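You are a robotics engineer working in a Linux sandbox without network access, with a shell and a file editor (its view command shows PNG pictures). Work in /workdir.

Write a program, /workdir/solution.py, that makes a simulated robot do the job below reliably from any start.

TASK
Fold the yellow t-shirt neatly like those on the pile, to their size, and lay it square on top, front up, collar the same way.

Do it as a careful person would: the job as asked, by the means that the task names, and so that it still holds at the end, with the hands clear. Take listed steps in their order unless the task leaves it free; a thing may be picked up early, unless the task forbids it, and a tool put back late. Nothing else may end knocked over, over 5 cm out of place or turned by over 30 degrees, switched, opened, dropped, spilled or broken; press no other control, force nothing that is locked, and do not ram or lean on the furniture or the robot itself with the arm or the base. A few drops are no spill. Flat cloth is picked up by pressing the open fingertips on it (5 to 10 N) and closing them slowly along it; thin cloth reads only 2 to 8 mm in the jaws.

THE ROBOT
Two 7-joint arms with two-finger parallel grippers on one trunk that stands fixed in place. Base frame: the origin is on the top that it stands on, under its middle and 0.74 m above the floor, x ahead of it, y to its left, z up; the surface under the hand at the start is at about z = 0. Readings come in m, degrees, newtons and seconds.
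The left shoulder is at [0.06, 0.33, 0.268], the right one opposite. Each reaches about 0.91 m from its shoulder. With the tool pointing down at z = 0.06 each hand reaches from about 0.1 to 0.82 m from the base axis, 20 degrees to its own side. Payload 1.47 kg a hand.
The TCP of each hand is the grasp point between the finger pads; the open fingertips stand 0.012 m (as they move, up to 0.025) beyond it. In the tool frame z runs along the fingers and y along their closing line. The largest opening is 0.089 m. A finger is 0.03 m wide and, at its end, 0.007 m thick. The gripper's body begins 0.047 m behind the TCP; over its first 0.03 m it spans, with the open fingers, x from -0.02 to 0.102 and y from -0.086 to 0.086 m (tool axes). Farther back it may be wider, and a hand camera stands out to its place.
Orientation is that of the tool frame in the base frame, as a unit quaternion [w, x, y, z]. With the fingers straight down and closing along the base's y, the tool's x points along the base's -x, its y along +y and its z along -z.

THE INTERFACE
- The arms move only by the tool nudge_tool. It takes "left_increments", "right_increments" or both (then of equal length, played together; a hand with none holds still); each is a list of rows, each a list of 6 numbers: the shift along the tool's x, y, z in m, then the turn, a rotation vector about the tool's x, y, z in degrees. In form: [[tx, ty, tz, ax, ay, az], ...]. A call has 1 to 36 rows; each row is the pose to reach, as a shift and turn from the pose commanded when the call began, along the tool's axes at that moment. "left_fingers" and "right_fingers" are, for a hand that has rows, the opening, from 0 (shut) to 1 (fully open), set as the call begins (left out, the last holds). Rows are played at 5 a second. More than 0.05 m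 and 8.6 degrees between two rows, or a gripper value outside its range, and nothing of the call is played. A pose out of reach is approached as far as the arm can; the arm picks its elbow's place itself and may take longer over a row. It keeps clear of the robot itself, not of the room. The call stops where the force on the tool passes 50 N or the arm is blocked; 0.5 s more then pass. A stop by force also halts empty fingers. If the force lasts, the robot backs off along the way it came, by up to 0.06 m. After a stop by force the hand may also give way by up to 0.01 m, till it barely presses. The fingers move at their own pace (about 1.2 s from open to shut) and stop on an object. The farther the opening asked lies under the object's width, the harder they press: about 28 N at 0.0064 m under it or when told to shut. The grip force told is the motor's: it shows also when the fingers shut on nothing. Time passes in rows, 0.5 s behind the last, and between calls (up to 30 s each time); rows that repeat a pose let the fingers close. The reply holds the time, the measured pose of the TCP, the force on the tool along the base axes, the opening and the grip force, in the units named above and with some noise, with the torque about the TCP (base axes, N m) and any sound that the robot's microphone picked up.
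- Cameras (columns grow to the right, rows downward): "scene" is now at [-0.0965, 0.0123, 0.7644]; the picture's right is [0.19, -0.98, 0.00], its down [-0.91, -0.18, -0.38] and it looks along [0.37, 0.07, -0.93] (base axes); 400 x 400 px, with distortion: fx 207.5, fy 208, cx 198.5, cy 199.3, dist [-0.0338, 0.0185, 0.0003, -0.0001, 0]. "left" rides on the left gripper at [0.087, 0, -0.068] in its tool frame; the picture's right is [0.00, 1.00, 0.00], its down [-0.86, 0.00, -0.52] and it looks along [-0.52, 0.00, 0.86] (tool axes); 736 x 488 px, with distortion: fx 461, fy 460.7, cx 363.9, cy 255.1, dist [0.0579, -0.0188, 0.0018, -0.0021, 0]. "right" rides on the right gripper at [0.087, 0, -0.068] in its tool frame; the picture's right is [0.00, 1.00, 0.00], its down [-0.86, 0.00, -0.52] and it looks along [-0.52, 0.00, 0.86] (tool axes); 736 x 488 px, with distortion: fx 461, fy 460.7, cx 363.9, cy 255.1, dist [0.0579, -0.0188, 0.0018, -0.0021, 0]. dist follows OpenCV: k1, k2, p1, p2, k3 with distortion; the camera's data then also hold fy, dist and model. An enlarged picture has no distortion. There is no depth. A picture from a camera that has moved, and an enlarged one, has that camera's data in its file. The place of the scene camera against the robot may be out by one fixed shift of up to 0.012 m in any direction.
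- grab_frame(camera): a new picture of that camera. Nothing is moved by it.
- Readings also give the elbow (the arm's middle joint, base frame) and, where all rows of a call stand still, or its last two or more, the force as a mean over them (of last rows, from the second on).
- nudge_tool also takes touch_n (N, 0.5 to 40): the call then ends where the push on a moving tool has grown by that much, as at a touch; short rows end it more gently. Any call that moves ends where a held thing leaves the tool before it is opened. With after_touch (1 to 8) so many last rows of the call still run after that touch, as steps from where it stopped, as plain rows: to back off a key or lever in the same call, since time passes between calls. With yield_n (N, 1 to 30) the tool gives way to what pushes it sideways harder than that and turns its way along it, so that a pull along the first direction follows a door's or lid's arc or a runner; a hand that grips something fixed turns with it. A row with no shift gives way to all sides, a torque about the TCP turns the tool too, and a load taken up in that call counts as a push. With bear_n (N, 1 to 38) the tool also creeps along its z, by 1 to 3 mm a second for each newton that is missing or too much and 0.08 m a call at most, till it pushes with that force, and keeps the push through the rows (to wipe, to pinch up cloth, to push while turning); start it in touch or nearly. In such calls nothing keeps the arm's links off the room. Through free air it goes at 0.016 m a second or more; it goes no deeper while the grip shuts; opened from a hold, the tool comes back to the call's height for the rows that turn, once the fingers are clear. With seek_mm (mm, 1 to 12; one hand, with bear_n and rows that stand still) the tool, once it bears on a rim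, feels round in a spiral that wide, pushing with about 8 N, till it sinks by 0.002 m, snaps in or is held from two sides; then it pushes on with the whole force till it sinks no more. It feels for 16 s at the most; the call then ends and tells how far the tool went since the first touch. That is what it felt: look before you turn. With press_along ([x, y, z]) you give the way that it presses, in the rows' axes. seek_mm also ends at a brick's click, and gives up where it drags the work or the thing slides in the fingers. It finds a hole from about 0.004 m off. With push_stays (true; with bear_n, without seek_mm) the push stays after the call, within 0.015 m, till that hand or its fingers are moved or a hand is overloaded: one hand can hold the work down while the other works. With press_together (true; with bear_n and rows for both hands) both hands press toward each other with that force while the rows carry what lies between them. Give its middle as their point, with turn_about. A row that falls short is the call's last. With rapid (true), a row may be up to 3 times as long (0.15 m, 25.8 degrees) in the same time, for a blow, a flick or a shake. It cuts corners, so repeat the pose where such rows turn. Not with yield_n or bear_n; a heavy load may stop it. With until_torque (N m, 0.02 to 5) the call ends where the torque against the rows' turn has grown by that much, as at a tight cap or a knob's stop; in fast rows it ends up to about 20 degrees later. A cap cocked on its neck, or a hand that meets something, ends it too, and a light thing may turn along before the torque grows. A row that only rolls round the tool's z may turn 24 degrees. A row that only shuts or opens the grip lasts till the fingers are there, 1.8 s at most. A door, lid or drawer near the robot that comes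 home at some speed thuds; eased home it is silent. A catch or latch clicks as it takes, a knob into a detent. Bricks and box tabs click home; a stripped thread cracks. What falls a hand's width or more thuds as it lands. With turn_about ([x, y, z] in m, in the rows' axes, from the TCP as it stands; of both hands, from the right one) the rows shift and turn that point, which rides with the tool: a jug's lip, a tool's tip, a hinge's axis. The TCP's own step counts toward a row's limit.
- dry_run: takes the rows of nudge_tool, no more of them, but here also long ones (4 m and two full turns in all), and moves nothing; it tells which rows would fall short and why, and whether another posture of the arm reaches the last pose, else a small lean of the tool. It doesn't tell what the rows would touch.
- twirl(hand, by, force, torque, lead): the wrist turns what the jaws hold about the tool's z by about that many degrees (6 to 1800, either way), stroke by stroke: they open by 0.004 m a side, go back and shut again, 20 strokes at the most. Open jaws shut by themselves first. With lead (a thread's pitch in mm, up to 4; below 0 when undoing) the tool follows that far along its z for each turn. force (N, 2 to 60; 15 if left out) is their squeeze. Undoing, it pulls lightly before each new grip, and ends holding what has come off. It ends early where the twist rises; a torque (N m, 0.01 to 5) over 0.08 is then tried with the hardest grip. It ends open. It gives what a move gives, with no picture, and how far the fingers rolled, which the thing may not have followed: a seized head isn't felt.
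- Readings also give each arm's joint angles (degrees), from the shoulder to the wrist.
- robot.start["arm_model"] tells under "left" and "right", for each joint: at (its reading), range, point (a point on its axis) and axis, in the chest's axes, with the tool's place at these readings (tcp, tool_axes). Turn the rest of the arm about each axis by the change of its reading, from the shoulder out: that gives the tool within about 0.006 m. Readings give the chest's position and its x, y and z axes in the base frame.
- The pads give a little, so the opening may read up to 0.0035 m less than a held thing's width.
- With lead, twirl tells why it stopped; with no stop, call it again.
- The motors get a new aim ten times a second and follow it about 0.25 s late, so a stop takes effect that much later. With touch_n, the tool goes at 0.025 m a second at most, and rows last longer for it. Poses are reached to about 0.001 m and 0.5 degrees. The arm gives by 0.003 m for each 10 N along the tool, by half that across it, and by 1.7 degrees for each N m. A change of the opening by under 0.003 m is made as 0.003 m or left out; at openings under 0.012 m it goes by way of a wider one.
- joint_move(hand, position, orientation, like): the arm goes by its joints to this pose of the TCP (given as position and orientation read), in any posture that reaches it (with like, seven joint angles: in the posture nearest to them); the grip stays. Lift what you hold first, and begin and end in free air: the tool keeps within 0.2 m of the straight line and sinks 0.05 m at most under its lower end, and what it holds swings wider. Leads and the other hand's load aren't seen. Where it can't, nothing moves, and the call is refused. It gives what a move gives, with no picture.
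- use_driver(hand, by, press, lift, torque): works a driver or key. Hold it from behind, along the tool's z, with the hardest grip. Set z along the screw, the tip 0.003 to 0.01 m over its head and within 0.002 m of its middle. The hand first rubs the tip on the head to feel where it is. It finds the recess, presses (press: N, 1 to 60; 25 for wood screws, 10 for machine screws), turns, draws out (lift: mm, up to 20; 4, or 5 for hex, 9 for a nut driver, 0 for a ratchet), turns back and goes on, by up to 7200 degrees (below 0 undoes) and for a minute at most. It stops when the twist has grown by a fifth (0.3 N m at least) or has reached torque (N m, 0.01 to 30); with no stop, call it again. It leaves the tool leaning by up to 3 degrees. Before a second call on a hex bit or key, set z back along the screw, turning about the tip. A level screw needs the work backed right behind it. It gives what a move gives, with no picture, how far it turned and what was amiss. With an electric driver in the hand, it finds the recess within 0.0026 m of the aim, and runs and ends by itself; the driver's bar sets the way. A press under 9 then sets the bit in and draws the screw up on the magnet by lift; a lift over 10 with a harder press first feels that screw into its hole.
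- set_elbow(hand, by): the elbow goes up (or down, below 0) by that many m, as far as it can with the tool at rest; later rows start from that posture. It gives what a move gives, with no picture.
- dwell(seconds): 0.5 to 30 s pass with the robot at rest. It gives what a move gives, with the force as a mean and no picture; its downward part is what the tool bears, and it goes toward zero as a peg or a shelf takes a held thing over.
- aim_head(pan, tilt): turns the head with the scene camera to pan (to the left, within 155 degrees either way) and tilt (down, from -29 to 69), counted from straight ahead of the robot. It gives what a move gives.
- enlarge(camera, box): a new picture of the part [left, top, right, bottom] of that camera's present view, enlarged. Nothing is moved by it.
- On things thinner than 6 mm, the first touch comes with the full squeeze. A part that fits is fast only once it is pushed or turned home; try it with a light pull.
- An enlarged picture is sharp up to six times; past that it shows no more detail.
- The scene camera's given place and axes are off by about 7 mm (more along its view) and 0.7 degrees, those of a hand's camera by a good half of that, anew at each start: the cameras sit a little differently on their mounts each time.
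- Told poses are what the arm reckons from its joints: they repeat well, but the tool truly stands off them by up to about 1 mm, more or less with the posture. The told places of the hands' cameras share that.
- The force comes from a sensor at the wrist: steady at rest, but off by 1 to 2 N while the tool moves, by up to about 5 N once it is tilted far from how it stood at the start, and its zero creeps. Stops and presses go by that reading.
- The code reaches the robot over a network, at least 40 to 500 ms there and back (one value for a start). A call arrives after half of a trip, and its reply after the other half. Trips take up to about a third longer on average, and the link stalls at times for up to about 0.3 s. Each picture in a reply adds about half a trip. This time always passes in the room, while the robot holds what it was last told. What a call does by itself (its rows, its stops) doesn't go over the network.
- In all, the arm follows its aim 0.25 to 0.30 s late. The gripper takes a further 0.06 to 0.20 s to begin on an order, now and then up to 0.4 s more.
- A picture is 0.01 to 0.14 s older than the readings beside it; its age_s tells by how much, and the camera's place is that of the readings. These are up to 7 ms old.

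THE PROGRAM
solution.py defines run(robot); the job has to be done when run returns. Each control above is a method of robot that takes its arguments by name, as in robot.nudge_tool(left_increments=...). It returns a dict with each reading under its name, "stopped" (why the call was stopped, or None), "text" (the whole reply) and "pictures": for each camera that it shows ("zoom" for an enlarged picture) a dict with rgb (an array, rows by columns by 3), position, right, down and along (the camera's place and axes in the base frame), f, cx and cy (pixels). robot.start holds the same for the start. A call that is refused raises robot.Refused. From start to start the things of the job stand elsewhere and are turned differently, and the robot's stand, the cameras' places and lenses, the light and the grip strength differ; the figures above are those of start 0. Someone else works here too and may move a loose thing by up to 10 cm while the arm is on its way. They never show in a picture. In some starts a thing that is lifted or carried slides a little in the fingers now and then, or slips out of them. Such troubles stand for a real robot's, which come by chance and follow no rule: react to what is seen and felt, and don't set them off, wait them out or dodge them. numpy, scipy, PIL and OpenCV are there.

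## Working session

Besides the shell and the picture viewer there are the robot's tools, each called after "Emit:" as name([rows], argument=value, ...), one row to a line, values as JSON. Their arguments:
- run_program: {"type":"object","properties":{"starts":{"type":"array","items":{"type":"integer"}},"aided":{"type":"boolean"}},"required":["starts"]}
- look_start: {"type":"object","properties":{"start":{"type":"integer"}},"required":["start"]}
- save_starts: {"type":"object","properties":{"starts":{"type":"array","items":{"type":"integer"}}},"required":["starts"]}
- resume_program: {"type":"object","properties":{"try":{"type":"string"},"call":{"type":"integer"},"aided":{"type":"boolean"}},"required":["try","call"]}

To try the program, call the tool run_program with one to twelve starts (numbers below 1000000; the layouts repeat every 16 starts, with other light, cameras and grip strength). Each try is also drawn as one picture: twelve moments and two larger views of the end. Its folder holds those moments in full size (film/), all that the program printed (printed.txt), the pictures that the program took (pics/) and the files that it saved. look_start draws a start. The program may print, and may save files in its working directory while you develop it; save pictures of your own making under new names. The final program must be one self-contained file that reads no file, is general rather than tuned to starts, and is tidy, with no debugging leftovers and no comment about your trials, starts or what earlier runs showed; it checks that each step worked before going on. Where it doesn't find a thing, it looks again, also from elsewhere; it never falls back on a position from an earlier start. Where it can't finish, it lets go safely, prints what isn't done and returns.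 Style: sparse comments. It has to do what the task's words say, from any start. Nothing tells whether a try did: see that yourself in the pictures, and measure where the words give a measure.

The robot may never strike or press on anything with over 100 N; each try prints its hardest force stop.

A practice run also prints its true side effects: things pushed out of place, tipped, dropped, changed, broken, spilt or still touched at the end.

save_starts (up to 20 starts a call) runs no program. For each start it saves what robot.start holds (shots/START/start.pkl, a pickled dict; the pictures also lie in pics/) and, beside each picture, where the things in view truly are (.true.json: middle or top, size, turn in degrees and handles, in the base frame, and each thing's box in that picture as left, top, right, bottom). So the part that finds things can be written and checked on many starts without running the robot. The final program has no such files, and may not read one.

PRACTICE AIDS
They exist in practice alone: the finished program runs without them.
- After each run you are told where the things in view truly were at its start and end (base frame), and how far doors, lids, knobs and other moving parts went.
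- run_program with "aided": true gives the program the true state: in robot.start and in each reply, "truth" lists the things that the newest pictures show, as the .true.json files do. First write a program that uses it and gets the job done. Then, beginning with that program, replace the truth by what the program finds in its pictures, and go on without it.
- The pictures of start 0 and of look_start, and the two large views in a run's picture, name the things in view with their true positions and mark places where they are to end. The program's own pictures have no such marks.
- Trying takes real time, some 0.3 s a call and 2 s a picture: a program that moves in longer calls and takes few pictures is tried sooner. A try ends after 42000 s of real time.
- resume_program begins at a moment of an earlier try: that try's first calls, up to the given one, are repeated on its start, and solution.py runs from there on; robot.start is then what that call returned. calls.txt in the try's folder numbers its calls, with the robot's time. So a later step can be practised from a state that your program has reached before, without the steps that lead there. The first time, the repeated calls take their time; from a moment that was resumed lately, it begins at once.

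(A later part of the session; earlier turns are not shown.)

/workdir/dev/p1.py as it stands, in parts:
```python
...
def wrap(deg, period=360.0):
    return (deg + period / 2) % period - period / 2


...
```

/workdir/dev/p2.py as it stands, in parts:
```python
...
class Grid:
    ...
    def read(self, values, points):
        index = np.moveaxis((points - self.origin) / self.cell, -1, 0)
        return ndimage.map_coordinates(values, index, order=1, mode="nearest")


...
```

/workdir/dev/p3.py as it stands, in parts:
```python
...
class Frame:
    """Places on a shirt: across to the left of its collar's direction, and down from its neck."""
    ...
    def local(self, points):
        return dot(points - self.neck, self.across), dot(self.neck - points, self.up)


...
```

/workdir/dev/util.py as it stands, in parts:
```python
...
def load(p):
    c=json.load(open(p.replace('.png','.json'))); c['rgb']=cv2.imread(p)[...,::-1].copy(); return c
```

View /tmp/m1.png

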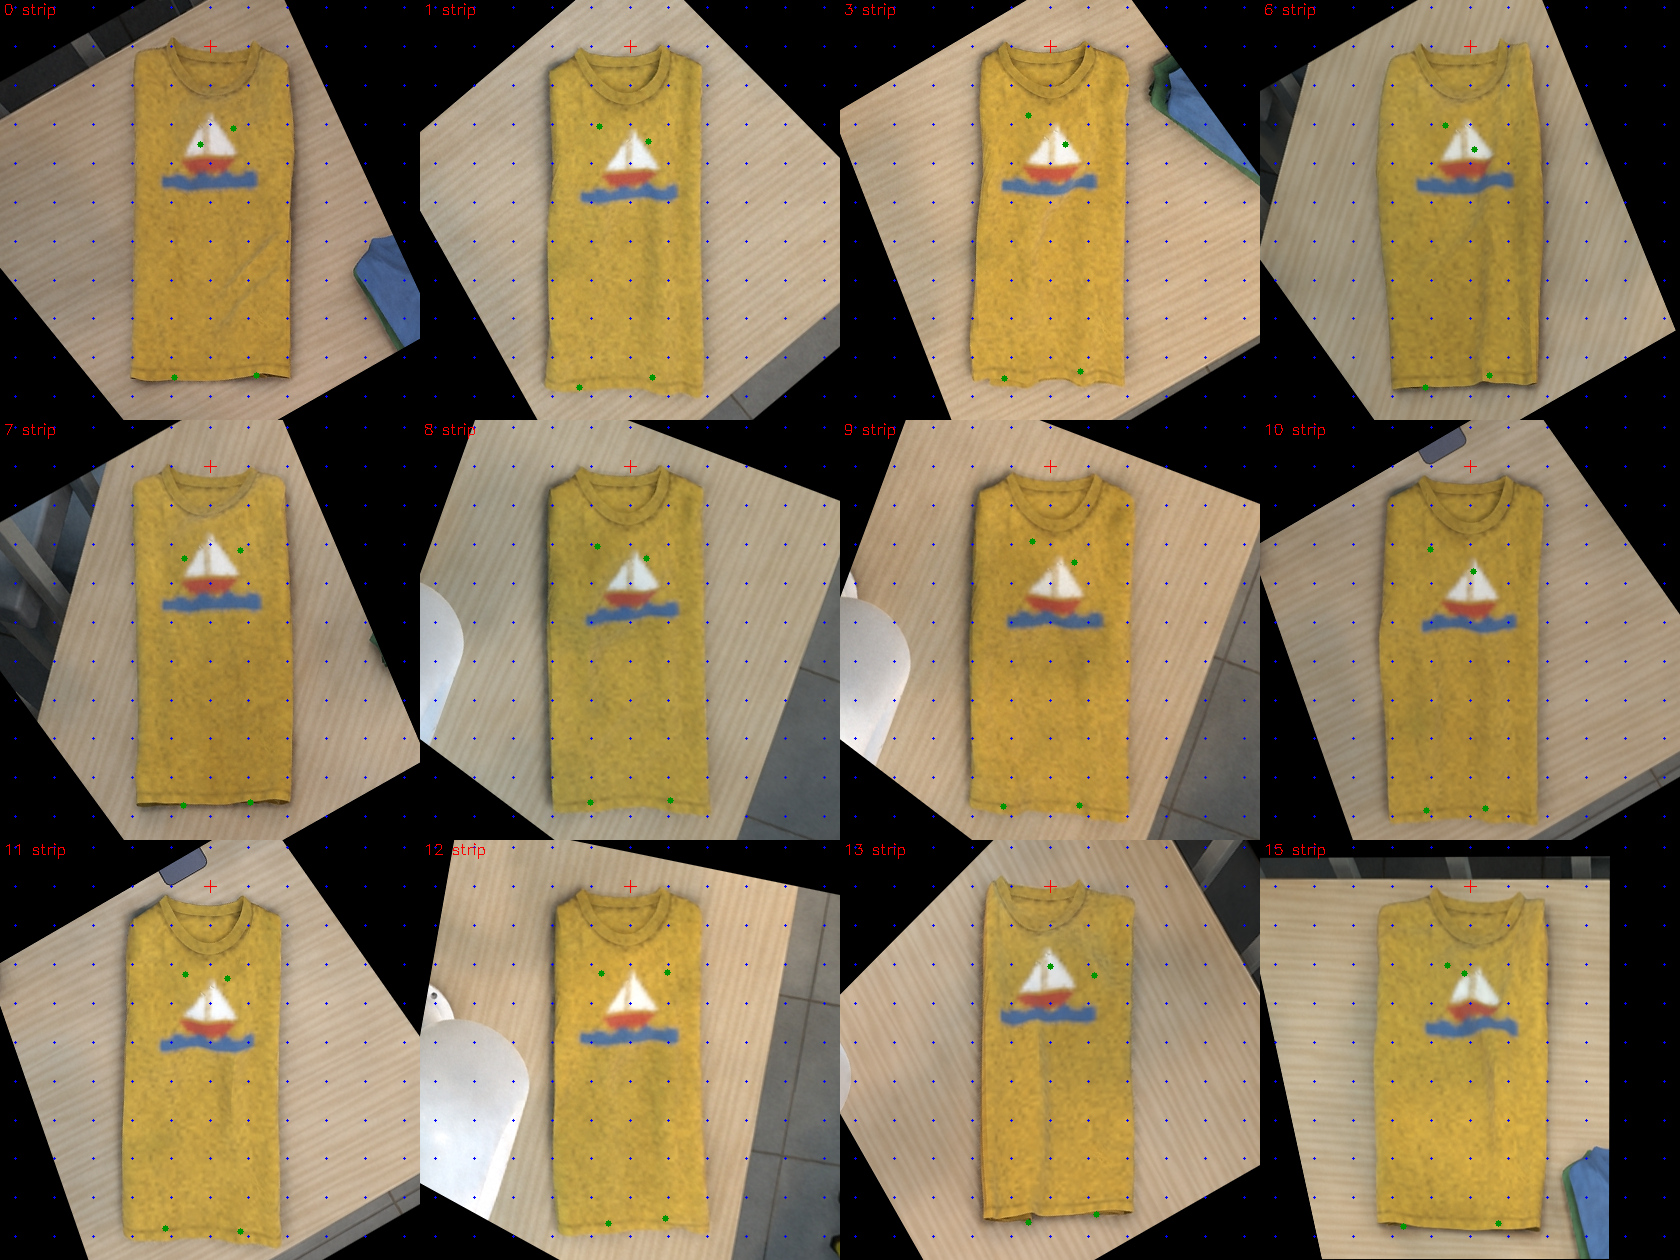

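View /tmp/m2.png

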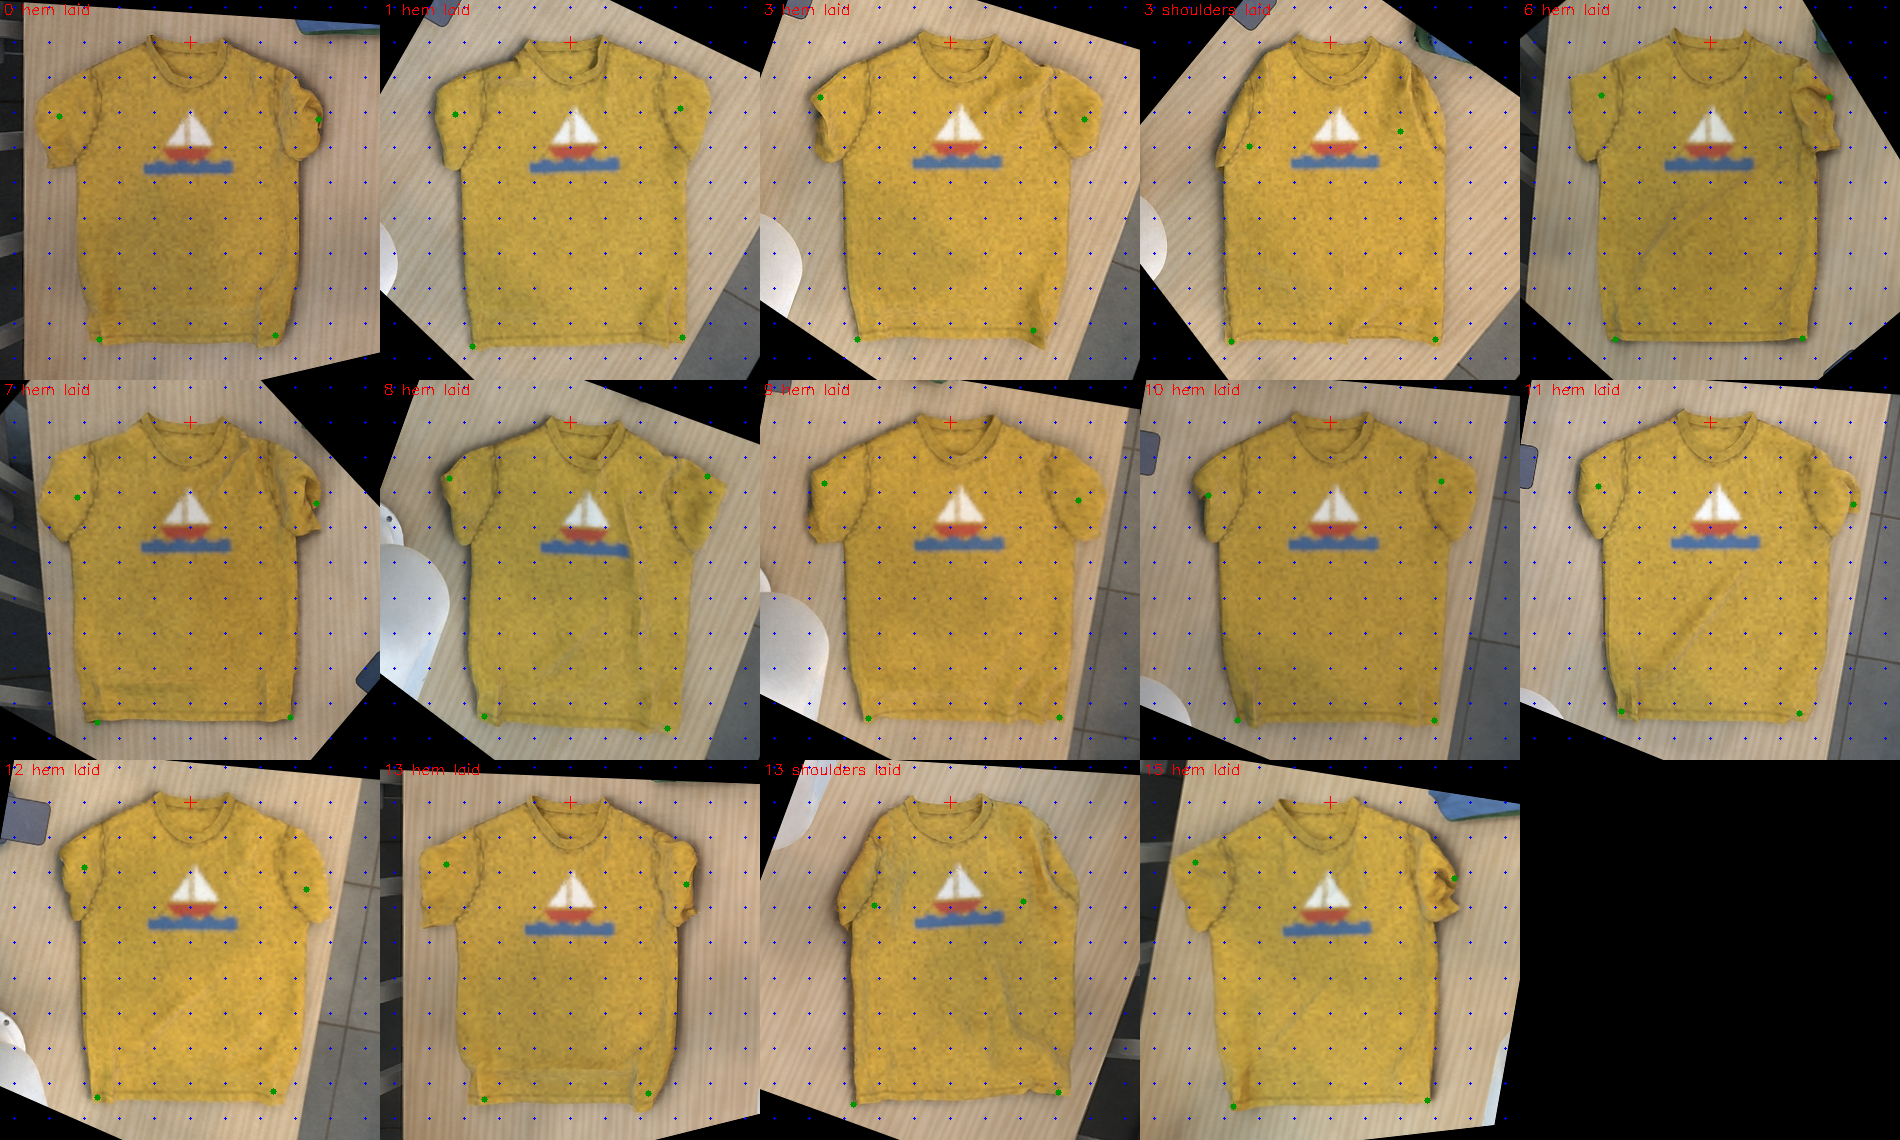

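View /tmp/m3.png

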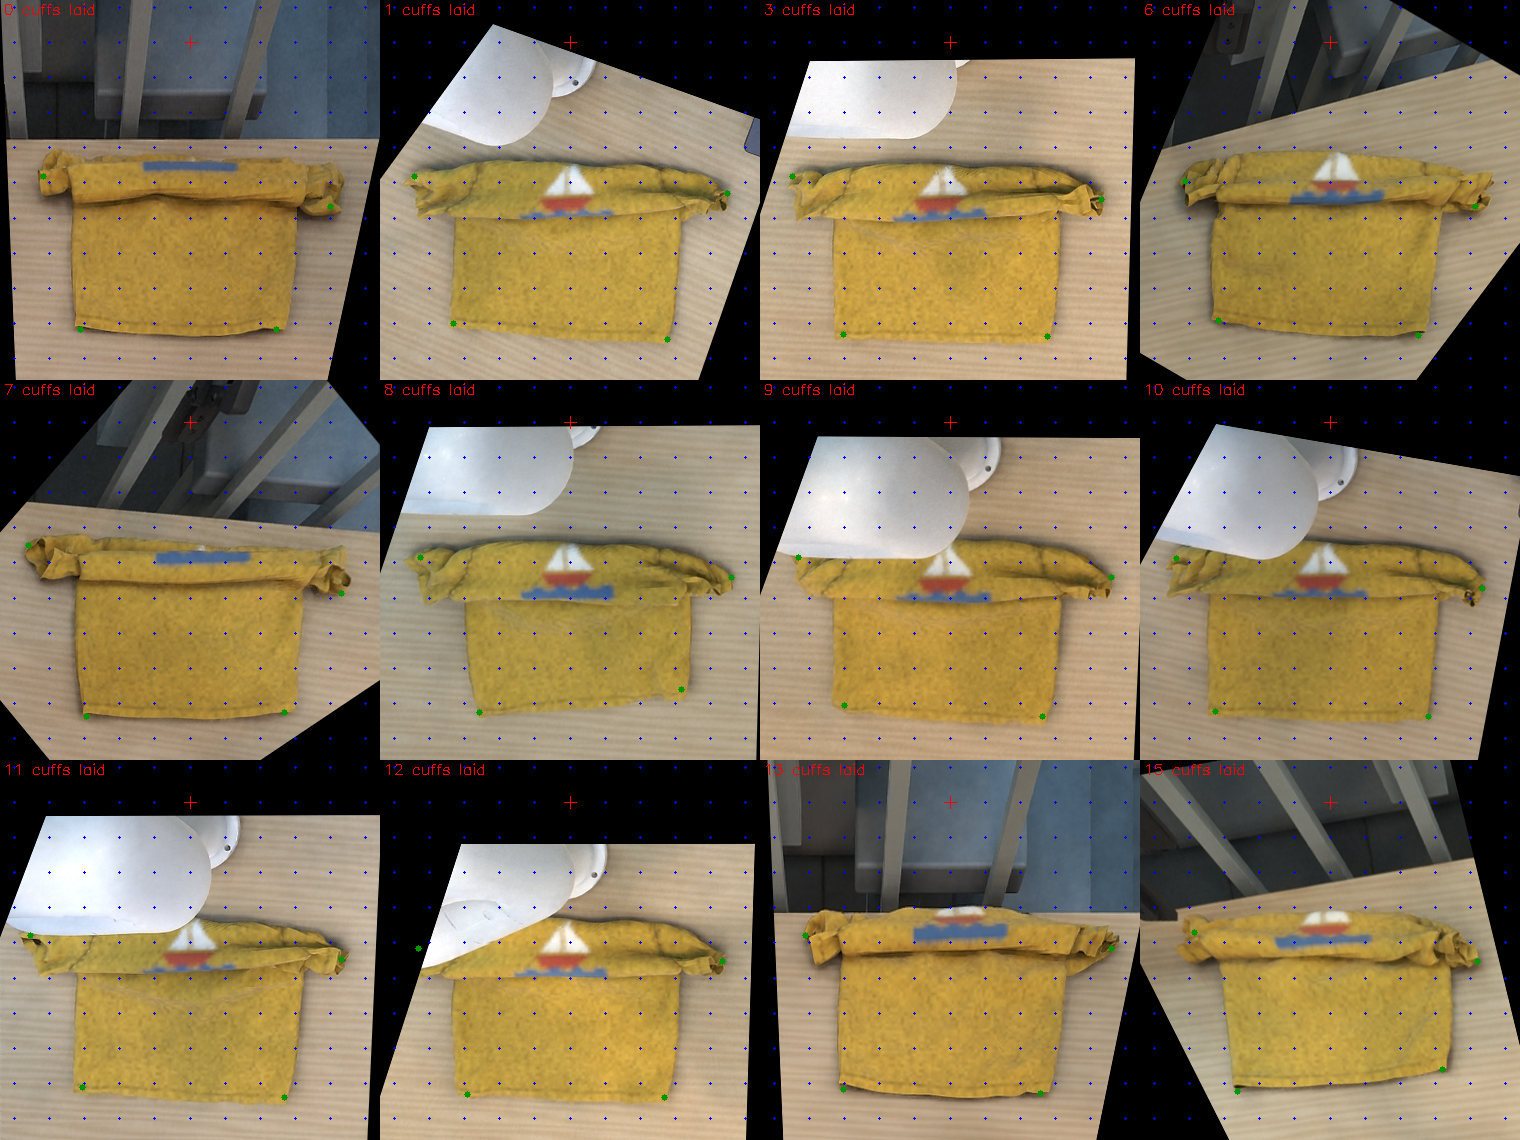

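```bash
cd /workdir; cat > dev/ends.py <<'E'
"""ends.py run starts: the packet in the true pile's frame"""
import sys,pickle,numpy as np
exec(''.join(open('/workdir/dev/'+f).read() for f in ('p1.py','p2.py','p3.py')))
np.set_printoptions(precision=3,suppress=True,linewidth=200)
for n in sys.argv[2:]:
    try: D=pickle.load(open(f'/workdir/runs/{sys.argv[1]}_start{n}/data.pkl','rb'))
    except Exception: continue
    for L in D['looks']:
        if not L['tag'].startswith('end') or not L['truth']: continue
        T=L['truth']; B=T['blue']; Y=T['yellow']
        if n==sys.argv[2]: print(B,Y)
        h=B['yaw']+90 if 'yaw' in B else B['turn']+90
        F=Frame(B['centre'][:2],h); loc=lambda p:np.array(F.local(np.array(p)[...,:2])).T
        c=loc(Y['corners']); 
        P=Frame(*L['pile'][:2])
        print(n,'across',np.array([c[:,0].min(),c[:,0].max()]),'down',np.array([c[:,1].min(),c[:,1].max()]),'neck',loc(Y['neck']),'top',Y['top_z'],'hem',loc(Y['own_corners'])[:2].ravel(),'| seen pile neck',loc(P.neck),'turn %.1f'%wrap(P.heading-h),np.array(L['pile'][2:]))
E
python3 dev/ends.py 014 0 1 3 6 7 8 9 10 11 12 13 15; python3 dev/rect.py 013 "0,1,2,3,4,5,6,7,8,14,15:end" -c 4 -w 380 -o /tmp/m1.png; ls runs/014_start3 runs/014_start3/film runs/014_start3/pics
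```

```text
{'name': 'folded blue t-shirt', 'centre': [0.219, -0.158, 0.031], 'size': [0.189, 0.229, 0.021], 'yaw': -90.0, 'tilt': 0, 'foot_top_z': [0.021, 0.042]} {'name': 'yellow t-shirt', 'centre': [0.188, -0.166, 0.053], 'corners': [[0.084, -0.263, 0.037], [0.281, -0.255, 0.044], [0.298, -0.061, 0.054], [0.098, -0.067, 0.06]], 'top_z': 0.081, 'own_corners': [[0.304, -0.094, 0.054], [0.282, -0.225, 0.056], [0.236, -0.186, 0.056], [0.222, -0.153, 0.052]], 'lies_open': 0.3, 'neck': [0.294, -0.174, 0.05]}
0 across [-0.105  0.097] down [-0.079  0.135] neck [-0.016 -0.075] top 0.081 hem [ 0.064 -0.085 -0.067 -0.063] | seen pile neck [ 0.    -0.111] turn 0.1 [0.189 0.228]
1 across [-0.111  0.094] down [-0.093  0.111] neck [-0.005 -0.099] top 0.08 hem [ 0.044 -0.082 -0.034 -0.058] | seen pile neck [ 0.    -0.114] turn 0.5 [0.189 0.228]
3 across [-0.104  0.104] down [-0.09   0.115] neck [ 0.016 -0.101] top 0.076 hem [ 0.07  -0.087 -0.135 -0.025] | seen pile neck [ 0.    -0.115] turn 0.6 [0.19  0.229]
6 across [-0.11   0.097] down [-0.082  0.109] neck [-0.011 -0.095] top 0.085 hem [ 0.066 -0.064 -0.074 -0.088] | seen pile neck [-0.003 -0.113] turn 0.5 [0.191 0.227]
7 across [-0.104  0.104] down [-0.099  0.116] neck [ 0.003 -0.098] top 0.085 hem [ 0.06  -0.063 -0.05  -0.064] | seen pile neck [ 0.    -0.114] turn 1.2 [0.189 0.228]
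8 across [-0.107  0.107] down [-0.091  0.111] neck [ 0.001 -0.102] top 0.086 hem [ 0.063 -0.037 -0.083 -0.073] | seen pile neck [-0.    -0.114] turn 0.5 [0.189 0.228]
9 across [-0.129  0.102] down [-0.082  0.115] neck [-0.004 -0.106] top 0.077 hem [ 0.082 -0.069 -0.103 -0.067] | seen pile neck [ 0.002 -0.114] turn 1.2 [0.189 0.228]
10 across [-0.131  0.096] down [-0.092  0.103] neck [-0.015 -0.108] top 0.088 hem [ 0.062 -0.064 -0.095 -0.083] | seen pile neck [ 0.001 -0.116] turn 0.8 [0.19  0.229]
11 across [-0.108  0.118] down [-0.087  0.114] neck [-0.006 -0.095] top 0.081 hem [ 0.065 -0.059 -0.044 -0.069] | seen pile neck [ 0.001 -0.113] turn 0.8 [0.188 0.227]
12 across [-0.108  0.108] down [-0.09   0.109] neck [-0.005 -0.104] top 0.079 hem [ 0.066 -0.07  -0.101 -0.094] | seen pile neck [ 0.002 -0.114] turn 1.5 [0.188 0.228]
13 across [-0.107  0.111] down [-0.073  0.124] neck [ 0.006 -0.086] top 0.078 hem [ 0.083 -0.076 -0.057 -0.035] | seen pile neck [ 0.002 -0.111] turn 1.4 [0.189 0.229]
15 across [-0.12   0.115] down [-0.07   0.127] neck [-0.033 -0.083] top 0.082 hem [ 0.093 -0.042 -0.057 -0.046] | seen pile neck [ 0.001 -0.111] turn 0.4 [0.189 0.228]
runs/014_start3:
calls.txt
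data.pkl
film
film.png
log.txt
pics
printed.txt
solution.py

runs/014_start3/film:
00_0s.png
01_19s.png
02_34s.png
03_59s.png
04_82s.png
05_103s.png
06_129s.png
07_156s.png
08_194s.png
09_231s.png
10_271s.png
11_288s.png

runs/014_start3/pics:
000_left.json
000_left.png
000_right.json
000_right.png
000_scene.json
000_scene.png
007_scene.json
007_scene.png
010_zoom.json
010_zoom.png
011_zoom.json
011_zoom.png
014_zoom.json
014_zoom.png
016_zoom.json
016_zoom.png
023_scene.json
023_scene.png
024_scene.json
024_scene.png
025_zoom.json
025_zoom.png
026_zoom.json
026_zoom.png
028_right.json
028_right.png
035_scene.json
035_scene.png
044_zoom.json
044_zoom.png
052_scene.json
052_scene.png
053_zoom.json
053_zoom.png
054_zoom.json
054_zoom.png
061_scene.json
061_scene.png
079_zoom.json
079_zoom.png
096_scene.json
096_scene.png
097_zoom.json
097_zoom.png
098_zoom.json
098_zoom.png
103_scene.json
103_scene.png
115_zoom.json
115_zoom.png
130_scene.json
130_scene.png
131_zoom.json
131_zoom.png
132_zoom.json
132_zoom.png
137_scene.json
137_scene.png
147_zoom.json
147_zoom.png
159_scene.json
159_scene.png
160_zoom.json
160_zoom.png
161_zoom.json
161_zoom.png
165_scene.json
165_scene.png
173_scene.json
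173_scene.png
184_scene.json
184_scene.png
185_zoom.json
185_zoom.png
```

View /tmp/m1.png

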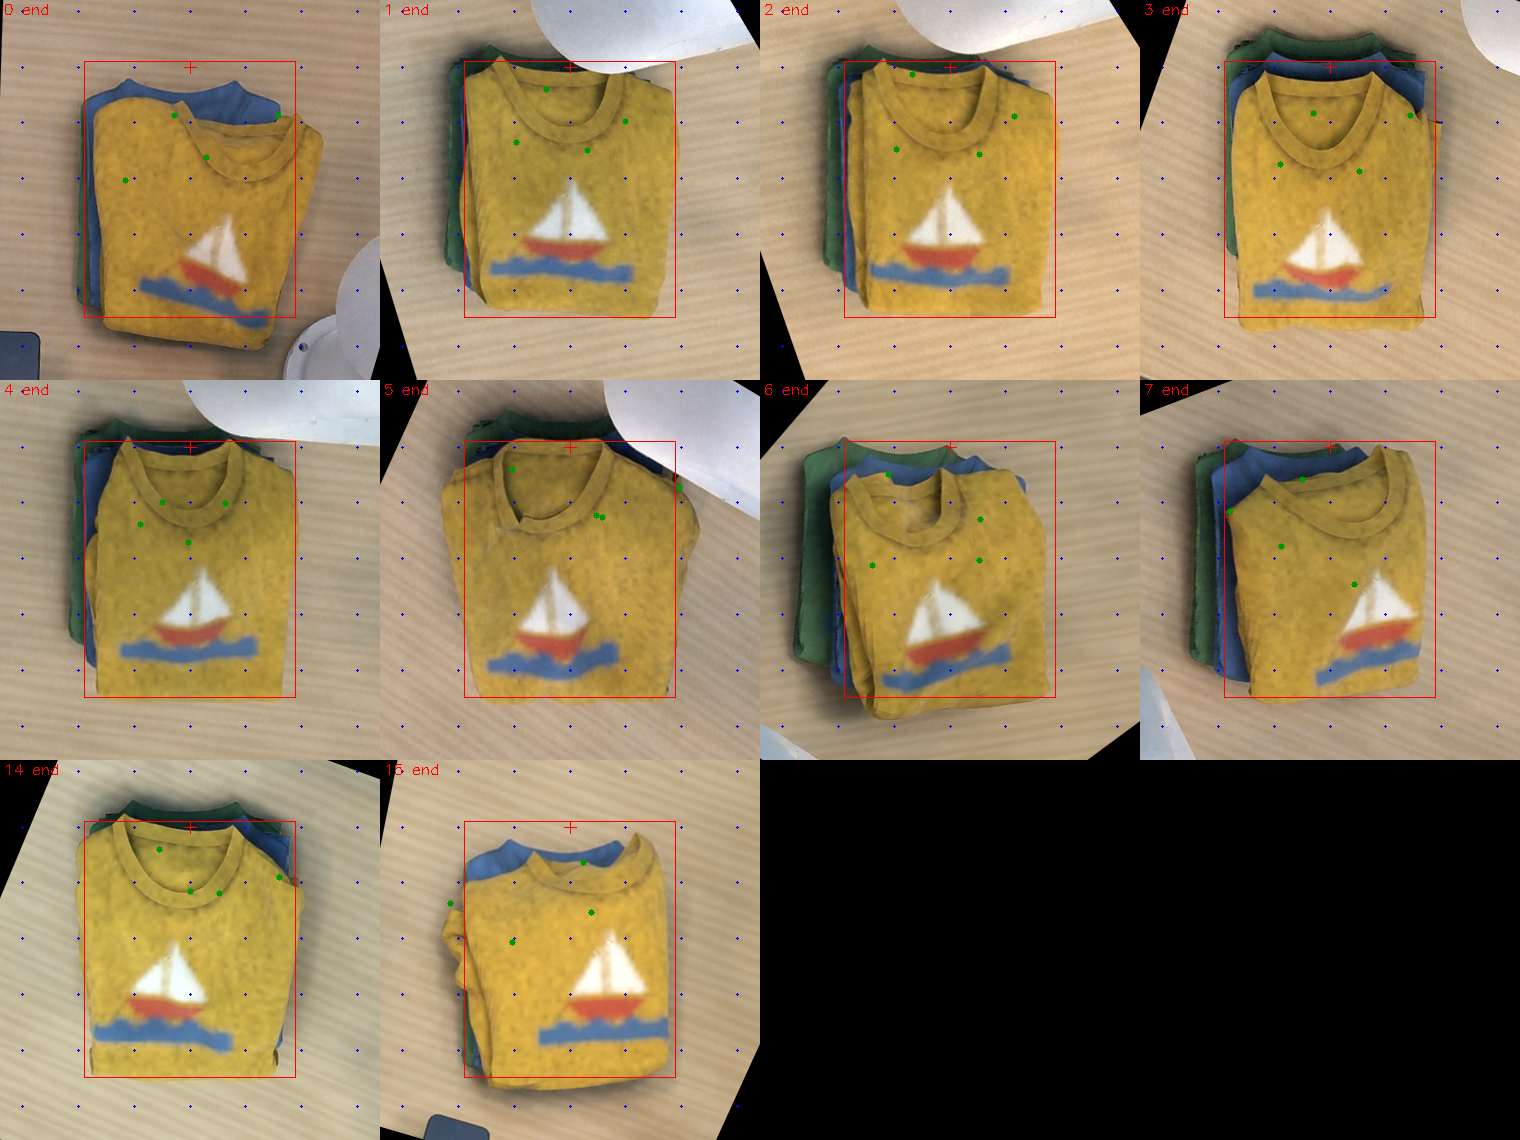

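```bash
cd /workdir; cat > /tmp/h.py <<'E'
import cv2,glob,numpy as np,sys
ims=[]
for n in [0,1,3,6,7,8,9,10,11,12,13,15]:
    f=sorted(glob.glob(f'runs/014_start{n}/film/*.png'))
    im=cv2.imread(f[10]); 
    im=cv2.resize(im,(480,int(480*im.shape[0]/im.shape[1]))); cv2.putText(im,f"{n} {f[10].split('/')[-1]}",(3,14),0,0.5,(0,0,255),1); ims.append(im)
print(cv2.imread(f[10]).shape)
cv2.imwrite('/tmp/m2.png',np.vstack([np.hstack(ims[i:i+4]) for i in range(0,12,4)]))
E
python3 /tmp/h.py; tail -60 runs/014_start9/log.txt | cut -c1-200
```

```text
(400, 640, 3)
#110 set_elbow right t=199.7 real=3465 
   l 0.458 -0.264 0.005 h17 l(5,1) F[0.2, 1.3, 8.0] w0.0069 g19 q[49, 65, 17, 49, -23, 65, 83] sw0.03 ex0.23
   r 0.304 -0.316 0.005 h-157 l(1,0) F[0.8, -1.5, 7.0] w0.0069 g23 q[-20, -18, 32, 174, 26, 22, 142] sw0.05 ex0.02
#111 {} rows=12 t=203.8 real=3772 
   l 0.414 -0.186 0.291 h26 l(-4,-5) F[0.4, 0.1, -0.3] w0.0069 g18 q[38, 32, 23, 61, -6, 86, 84] sw0.03 ex0.20
   r 0.268 -0.261 0.294 h-142 l(-14,-2) F[0.1, 0.7, 0.0] w0.0069 g24 q[-19, -42, 23, 132, 12, 101, 139] sw0.11 ex-0.09
   SHORT left [ 0.    -0.    -0.007 -0.092 -0.507  0.539] left joints allow a turn about the tool's z of: [280.0, -90.0] | right joints allow a turn about the tool's z of: [100.0, -360.0]
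#112 set_elbow right t=204.9 real=3829 
   l 0.414 -0.186 0.291 h26 l(-4,-5) F[0.4, 0.2, -0.3] w0.0069 g19 q[38, 32, 23, 61, -6, 86, 84] sw0.03 ex0.20
   r 0.268 -0.261 0.294 h-142 l(-14,-2) F[0.1, 0.9, -0.4] w0.0069 g24 q[-11, -40, 19, 132, 10, 100, 144] sw0.09 ex-0.09
#113 {} rows=3 t=206.9 real=3922 
   l 0.371 -0.111 0.296 h35 l(-5,-5) F[0.0, 0.5, -0.5] w0.0069 g18 q[31, 12, 23, 87, 2, 80, 88] sw0.02 ex0.14
   r 0.241 -0.206 0.299 h-125 l(-13,-7) F[0.0, 1.2, -0.2] w0.0069 g23 q[-3, -42, 24, 131, 12, 102, 139] sw0.11 ex-0.10
#114 set_elbow right t=208.3 real=3973 
   l 0.371 -0.110 0.296 h35 l(-5,-5) F[0.1, 0.4, -0.7] w0.0069 g18 q[31, 12, 23, 88, 2, 80, 88] sw0.02 ex0.14
   r 0.241 -0.207 0.298 h-125 l(-13,-7) F[-0.2, 0.7, -0.1] w0.0069 g22 q[26, -37, 4, 132, 3, 99, 155] sw0.02 ex-0.06
#115 {} rows=5 t=210.0 real=4047 
   l 0.295 0.016 0.298 h50 l(-1,-1) F[0.2, 0.5, -0.2] w0.0069 g18 q[25, -19, 22, 119, 9, 78, 95] sw0.04 ex0.01
   r 0.195 -0.112 0.298 h-102 l(-4,-6) F[-0.2, 0.6, -0.2] w0.0069 g24 q[37, -38, 14, 132, 7, 92, 150] sw0.06 ex-0.06
#116 set_elbow left t=211.0 real=4089 
   l 0.295 0.015 0.298 h50 l(-1,-1) F[0.2, 0.1, -0.3] w0.0069 g19 q[25, -18, 23, 118, 9, 78, 95] sw0.04 ex0.01
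   r 0.195 -0.113 0.298 h-102 l(-4,-6) F[0.0, 0.5, -0.1] w0.0069 g23 q[37, -38, 14, 132, 7, 92, 150] sw0.06 ex-0.06
#117 set_elbow right t=211.9 real=4135 
   l 0.295 0.015 0.298 h50 l(-1,-1) F[0.2, 0.1, -0.3] w0.0069 g18 q[25, -18, 23, 118, 9, 78, 95] sw0.04 ex0.01
   r 0.195 -0.112 0.298 h-102 l(-4,-6) F[-0.3, 0.5, -0.2] w0.0069 g23 q[37, -38, 14, 132, 7, 92, 150] sw0.06 ex-0.06
#118 {} rows=9 t=214.6 real=4289 
   l 0.152 0.228 0.300 h78 l(-22,23) F[0.4, 0.4, 0.0] w0.0069 g18 q[19, -40, 19, 133, 5, 115, 109] sw0.09 ex-0.09
   r 0.120 0.068 0.298 h-78 l(-0,0) F[-0.1, 0.1, 0.2] w0.0069 g23 q[44, -18, 31, 117, 9, 78, 151] sw0.05 ex0.01
#119 {} rows=3 t=216.7 real=4418 
   l 0.152 0.229 0.299 h78 l(-22,23) F[0.4, -0.2, 0.0] w0.0069 g19 q[19, -40, 19, 133, 4, 115, 109] sw0.09 ex-0.09
   r 0.120 0.068 0.298 h-78 l(-0,0) F[0.0, 0.4, -0.5] w0.0069 g23 q[44, -18, 30, 117, 9, 78, 150] sw0.05 ex0.01
VACATED blue 0.0000
#121 set_elbow left t=218.1 real=4496 
   l 0.152 0.229 0.299 h78 l(-22,23) F[0.3, 0.0, 0.0] w0.0069 g18 q[30, -38, 11, 133, 3, 115, 115] sw0.05 ex-0.07
   r 0.120 0.068 0.298 h-78 l(-0,0) F[0.1, 0.4, -0.6] w0.0069 g23 q[44, -18, 30, 117, 9, 78, 150] sw0.05 ex0.01
#122 {} rows=12 t=221.9 real=4750 
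   l 0.169 0.226 0.222 h78 l(-21,20) F[0.3, 0.3, -0.4] w0.0069 g18 q[30, -37, 11, 145, 3, 100, 114] sw0.04 ex-0.07
   r 0.138 0.064 0.222 h-81 l(0,0) F[0.1, 0.2, -0.2] w0.0069 g23 q[43, -16, 32, 128, 9, 66, 152] sw0.05 ex0.01
#123 set_elbow left t=222.9 real=4810 
   l 0.169 0.226 0.222 h78 l(-21,20) F[0.2, 0.3, -0.3] w0.0069 g18 q[30, -37, 11, 145, 3, 100, 114] sw0.04 ex-0.07
   r 0.138 0.064 0.222 h-81 l(0,0) F[-0.1, 0.4, -0.4] w0.0069 g24 q[43, -16, 32, 128, 9, 66, 152] sw0.05 ex0.01
#124 {} rows=13 t=226.2 real=4954 
   l 0.335 0.195 0.060 h77 l(-2,0) F[0.1, 0.7, 0.7] w0.0063 g18 q[24, -14, 1, 158, 1, 38, 102] sw0.00 ex0.04
   r 0.304 0.032 0.061 h-96 l(-2,0) F[-0.4, 0.5, 0.0] w0.0069 g22 q[30, 8, 24, 133, -2, 39, 153] sw0.02 ex0.12
#125 {'left_fingers': 0.36, 'right_fingers': 0.36} rows=1 t=227.4 real=4995 
   l 0.335 0.195 0.060 h77 l(-2,0) F[0.6, 0.4, 0.0] w0.0317 g0 q[24, -14, 1, 158, 1, 38, 102] sw0.00 ex0.04
   r 0.304 0.032 0.061 h-97 l(-2,1) F[0.0, 0.3, -0.1] w0.0317 g0 q[30, 8, 24, 133, -2, 39, 153] sw0.02 ex0.12
#126 {} rows=4 t=229.0 real=5030 
   l 0.379 0.186 0.069 h77 l(-2,0) F[0.5, 0.3, -0.2] w0.0317 g0 q[22, -7, 1, 149, 1, 39, 100] sw0.00 ex0.07
   r 0.348 0.024 0.069 h-97 l(-2,1) F[-0.1, 0.2, -0.2] w0.0317 g0 q[27, 10, 22, 129, -3, 42, 148] sw0.02 ex0.14
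#127 {} rows=2 t=230.0 real=5049 
   l 0.378 0.186 0.150 h77 l(-2,0) F[0.7, 0.1, 0.3] w0.0317 g0 q[22, -17, 1, 144, 1, 55, 100] sw0.00 ex0.02
   r 0.348 0.024 0.150 h-97 l(-2,1) F[-0.1, 0.2, 0.3] w0.0317 g0 q[27, 1, 23, 124, 1, 55, 145] sw0.00 ex0.10
#128 joint_move left t=232.3 real=5054 
   l 0.400 0.329 0.329 h77 l(-0,0) F[0.5, 0.2, 0.1] w0.0317 g0 q[0, -26, 0, 121, 0, 85, 77] sw0.00 ex-0.02
   r 0.348 0.024 0.150 h-97 l(-2,1) F[-0.2, -0.1, 0.1] w0.0317 g0 q[27, 1, 23, 124, 1, 55, 145] sw0.00 ex0.10
#129 joint_move right t=234.3 real=5058 
   l 0.400 0.329 0.329 h77 l(-0,0) F[0.6, 0.2, 0.2] w0.0317 g0 q[0, -26, 0, 121, 0, 85, 77] sw0.00 ex-0.02
   r 0.400 -0.331 0.330 h-90 l(0,-0) F[0.4, 0.0, 0.1] w0.0317 g0 q[-1, -26, 0, 121, 0, 85, 89] sw0.00 ex-0.02
== end call 131 {'name': 'yellow t-shirt', 'centre': [0.25, 0.127, 0.051], 'corners': [[0.364, 0.202, 0.061], [0.188, 0.27, 0.039], [0.132, 0.046, 0.042], [0.325, 0.007, 0.061]], 'top_z': 0.077, 'own_
```

View /tmp/m2.png

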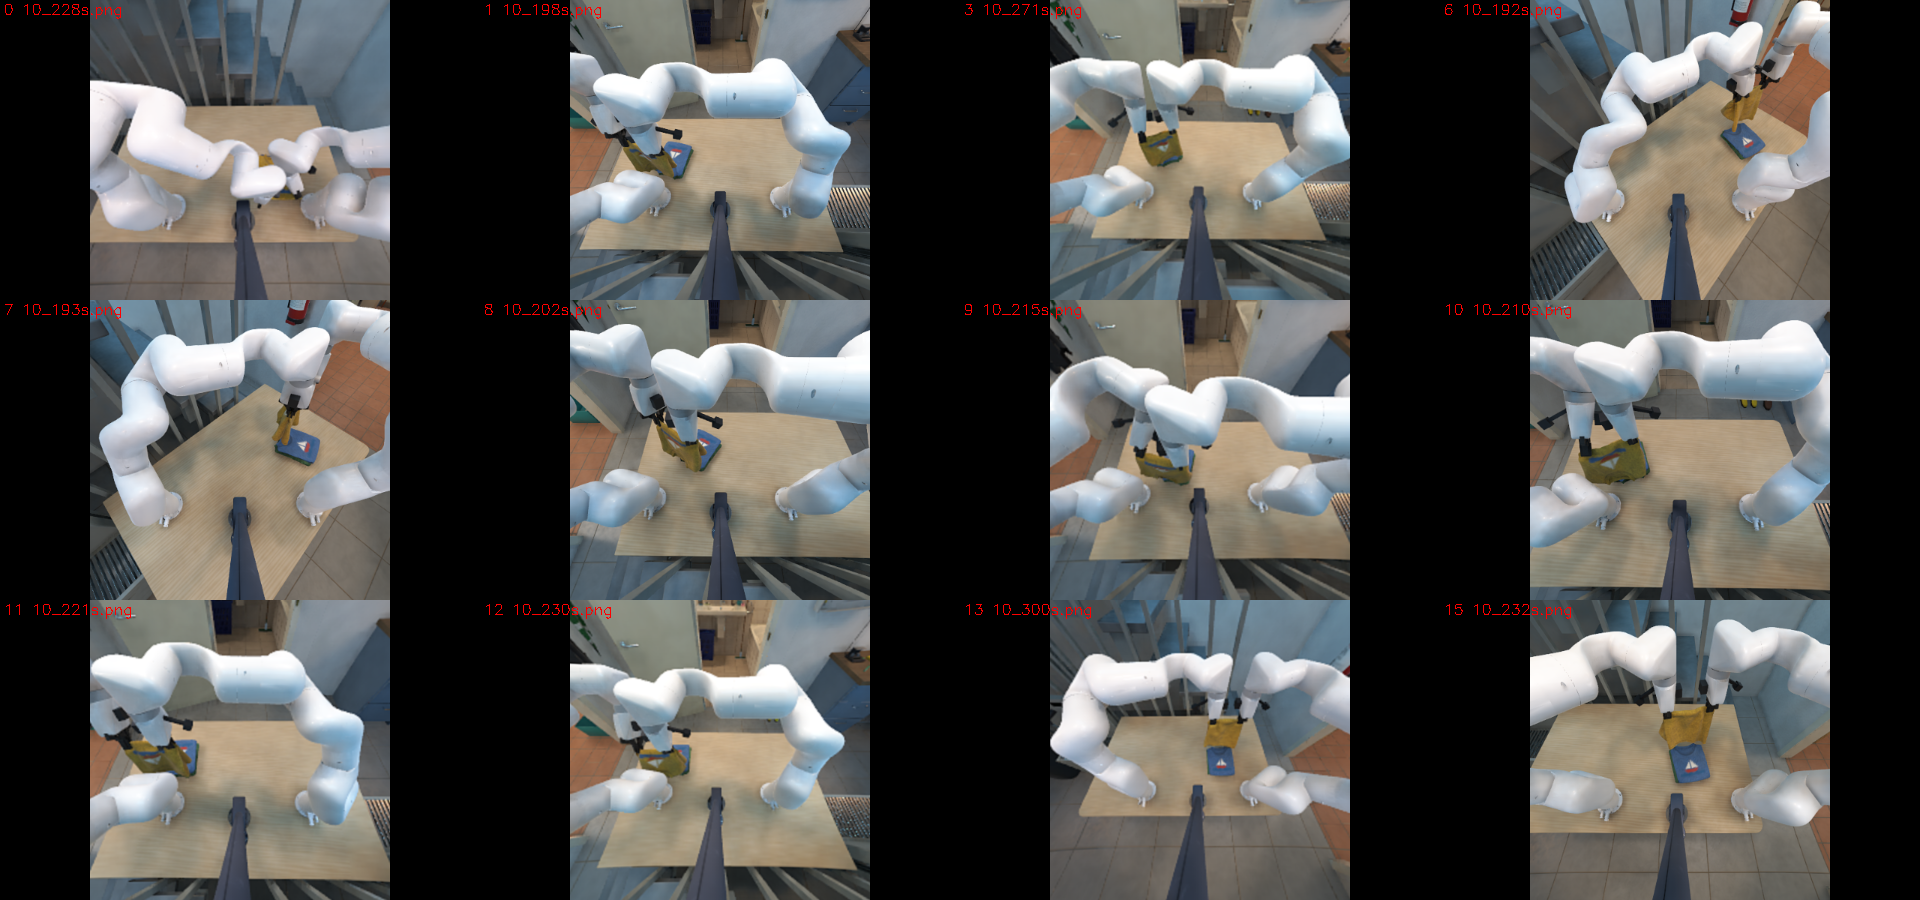

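```bash
cd /workdir; cat > /tmp/h.py <<'E'
import cv2,glob,numpy as np,sys
ims=[]
def crop(im,tag):
    hsv=cv2.cvtColor(im,cv2.COLOR_BGR2HSV); m=((hsv[...,0]>15)&(hsv[...,0]<35)&(hsv[...,1]>170)&(hsv[...,2]>50)).astype(np.uint8)
    m=cv2.morphologyEx(m,cv2.MORPH_OPEN,np.ones((3,3))); y,x=np.nonzero(m)
    if len(x)==0: return np.zeros((320,320,3),np.uint8)
    c=cv2.getRectSubPix(im,(110,110),(float(np.median(x)),float(np.median(y))))
    c=cv2.resize(c,(320,320),interpolation=cv2.INTER_CUBIC); cv2.putText(c,tag,(3,14),0,0.5,(0,0,255),1); return c
for n in [0,1,3,6,7,8,9,10,11,12,13,15]:
    f=sorted(glob.glob(f'runs/014_start{n}/film/*.png'))
    ims.append(crop(cv2.imread(f[10]),f"{n} film"))
    f=sorted(glob.glob(f'runs/014_start{n}/pics/*_scene.png'))
    ims.append(crop(cv2.imread(f[-2]),f"{n} scene"))
cv2.imwrite('/tmp/m2.png',np.vstack([np.hstack(ims[i:i+6]) for i in range(0,24,6)]))
E
python3 /tmp/h.py
```

```text
(no output)
```

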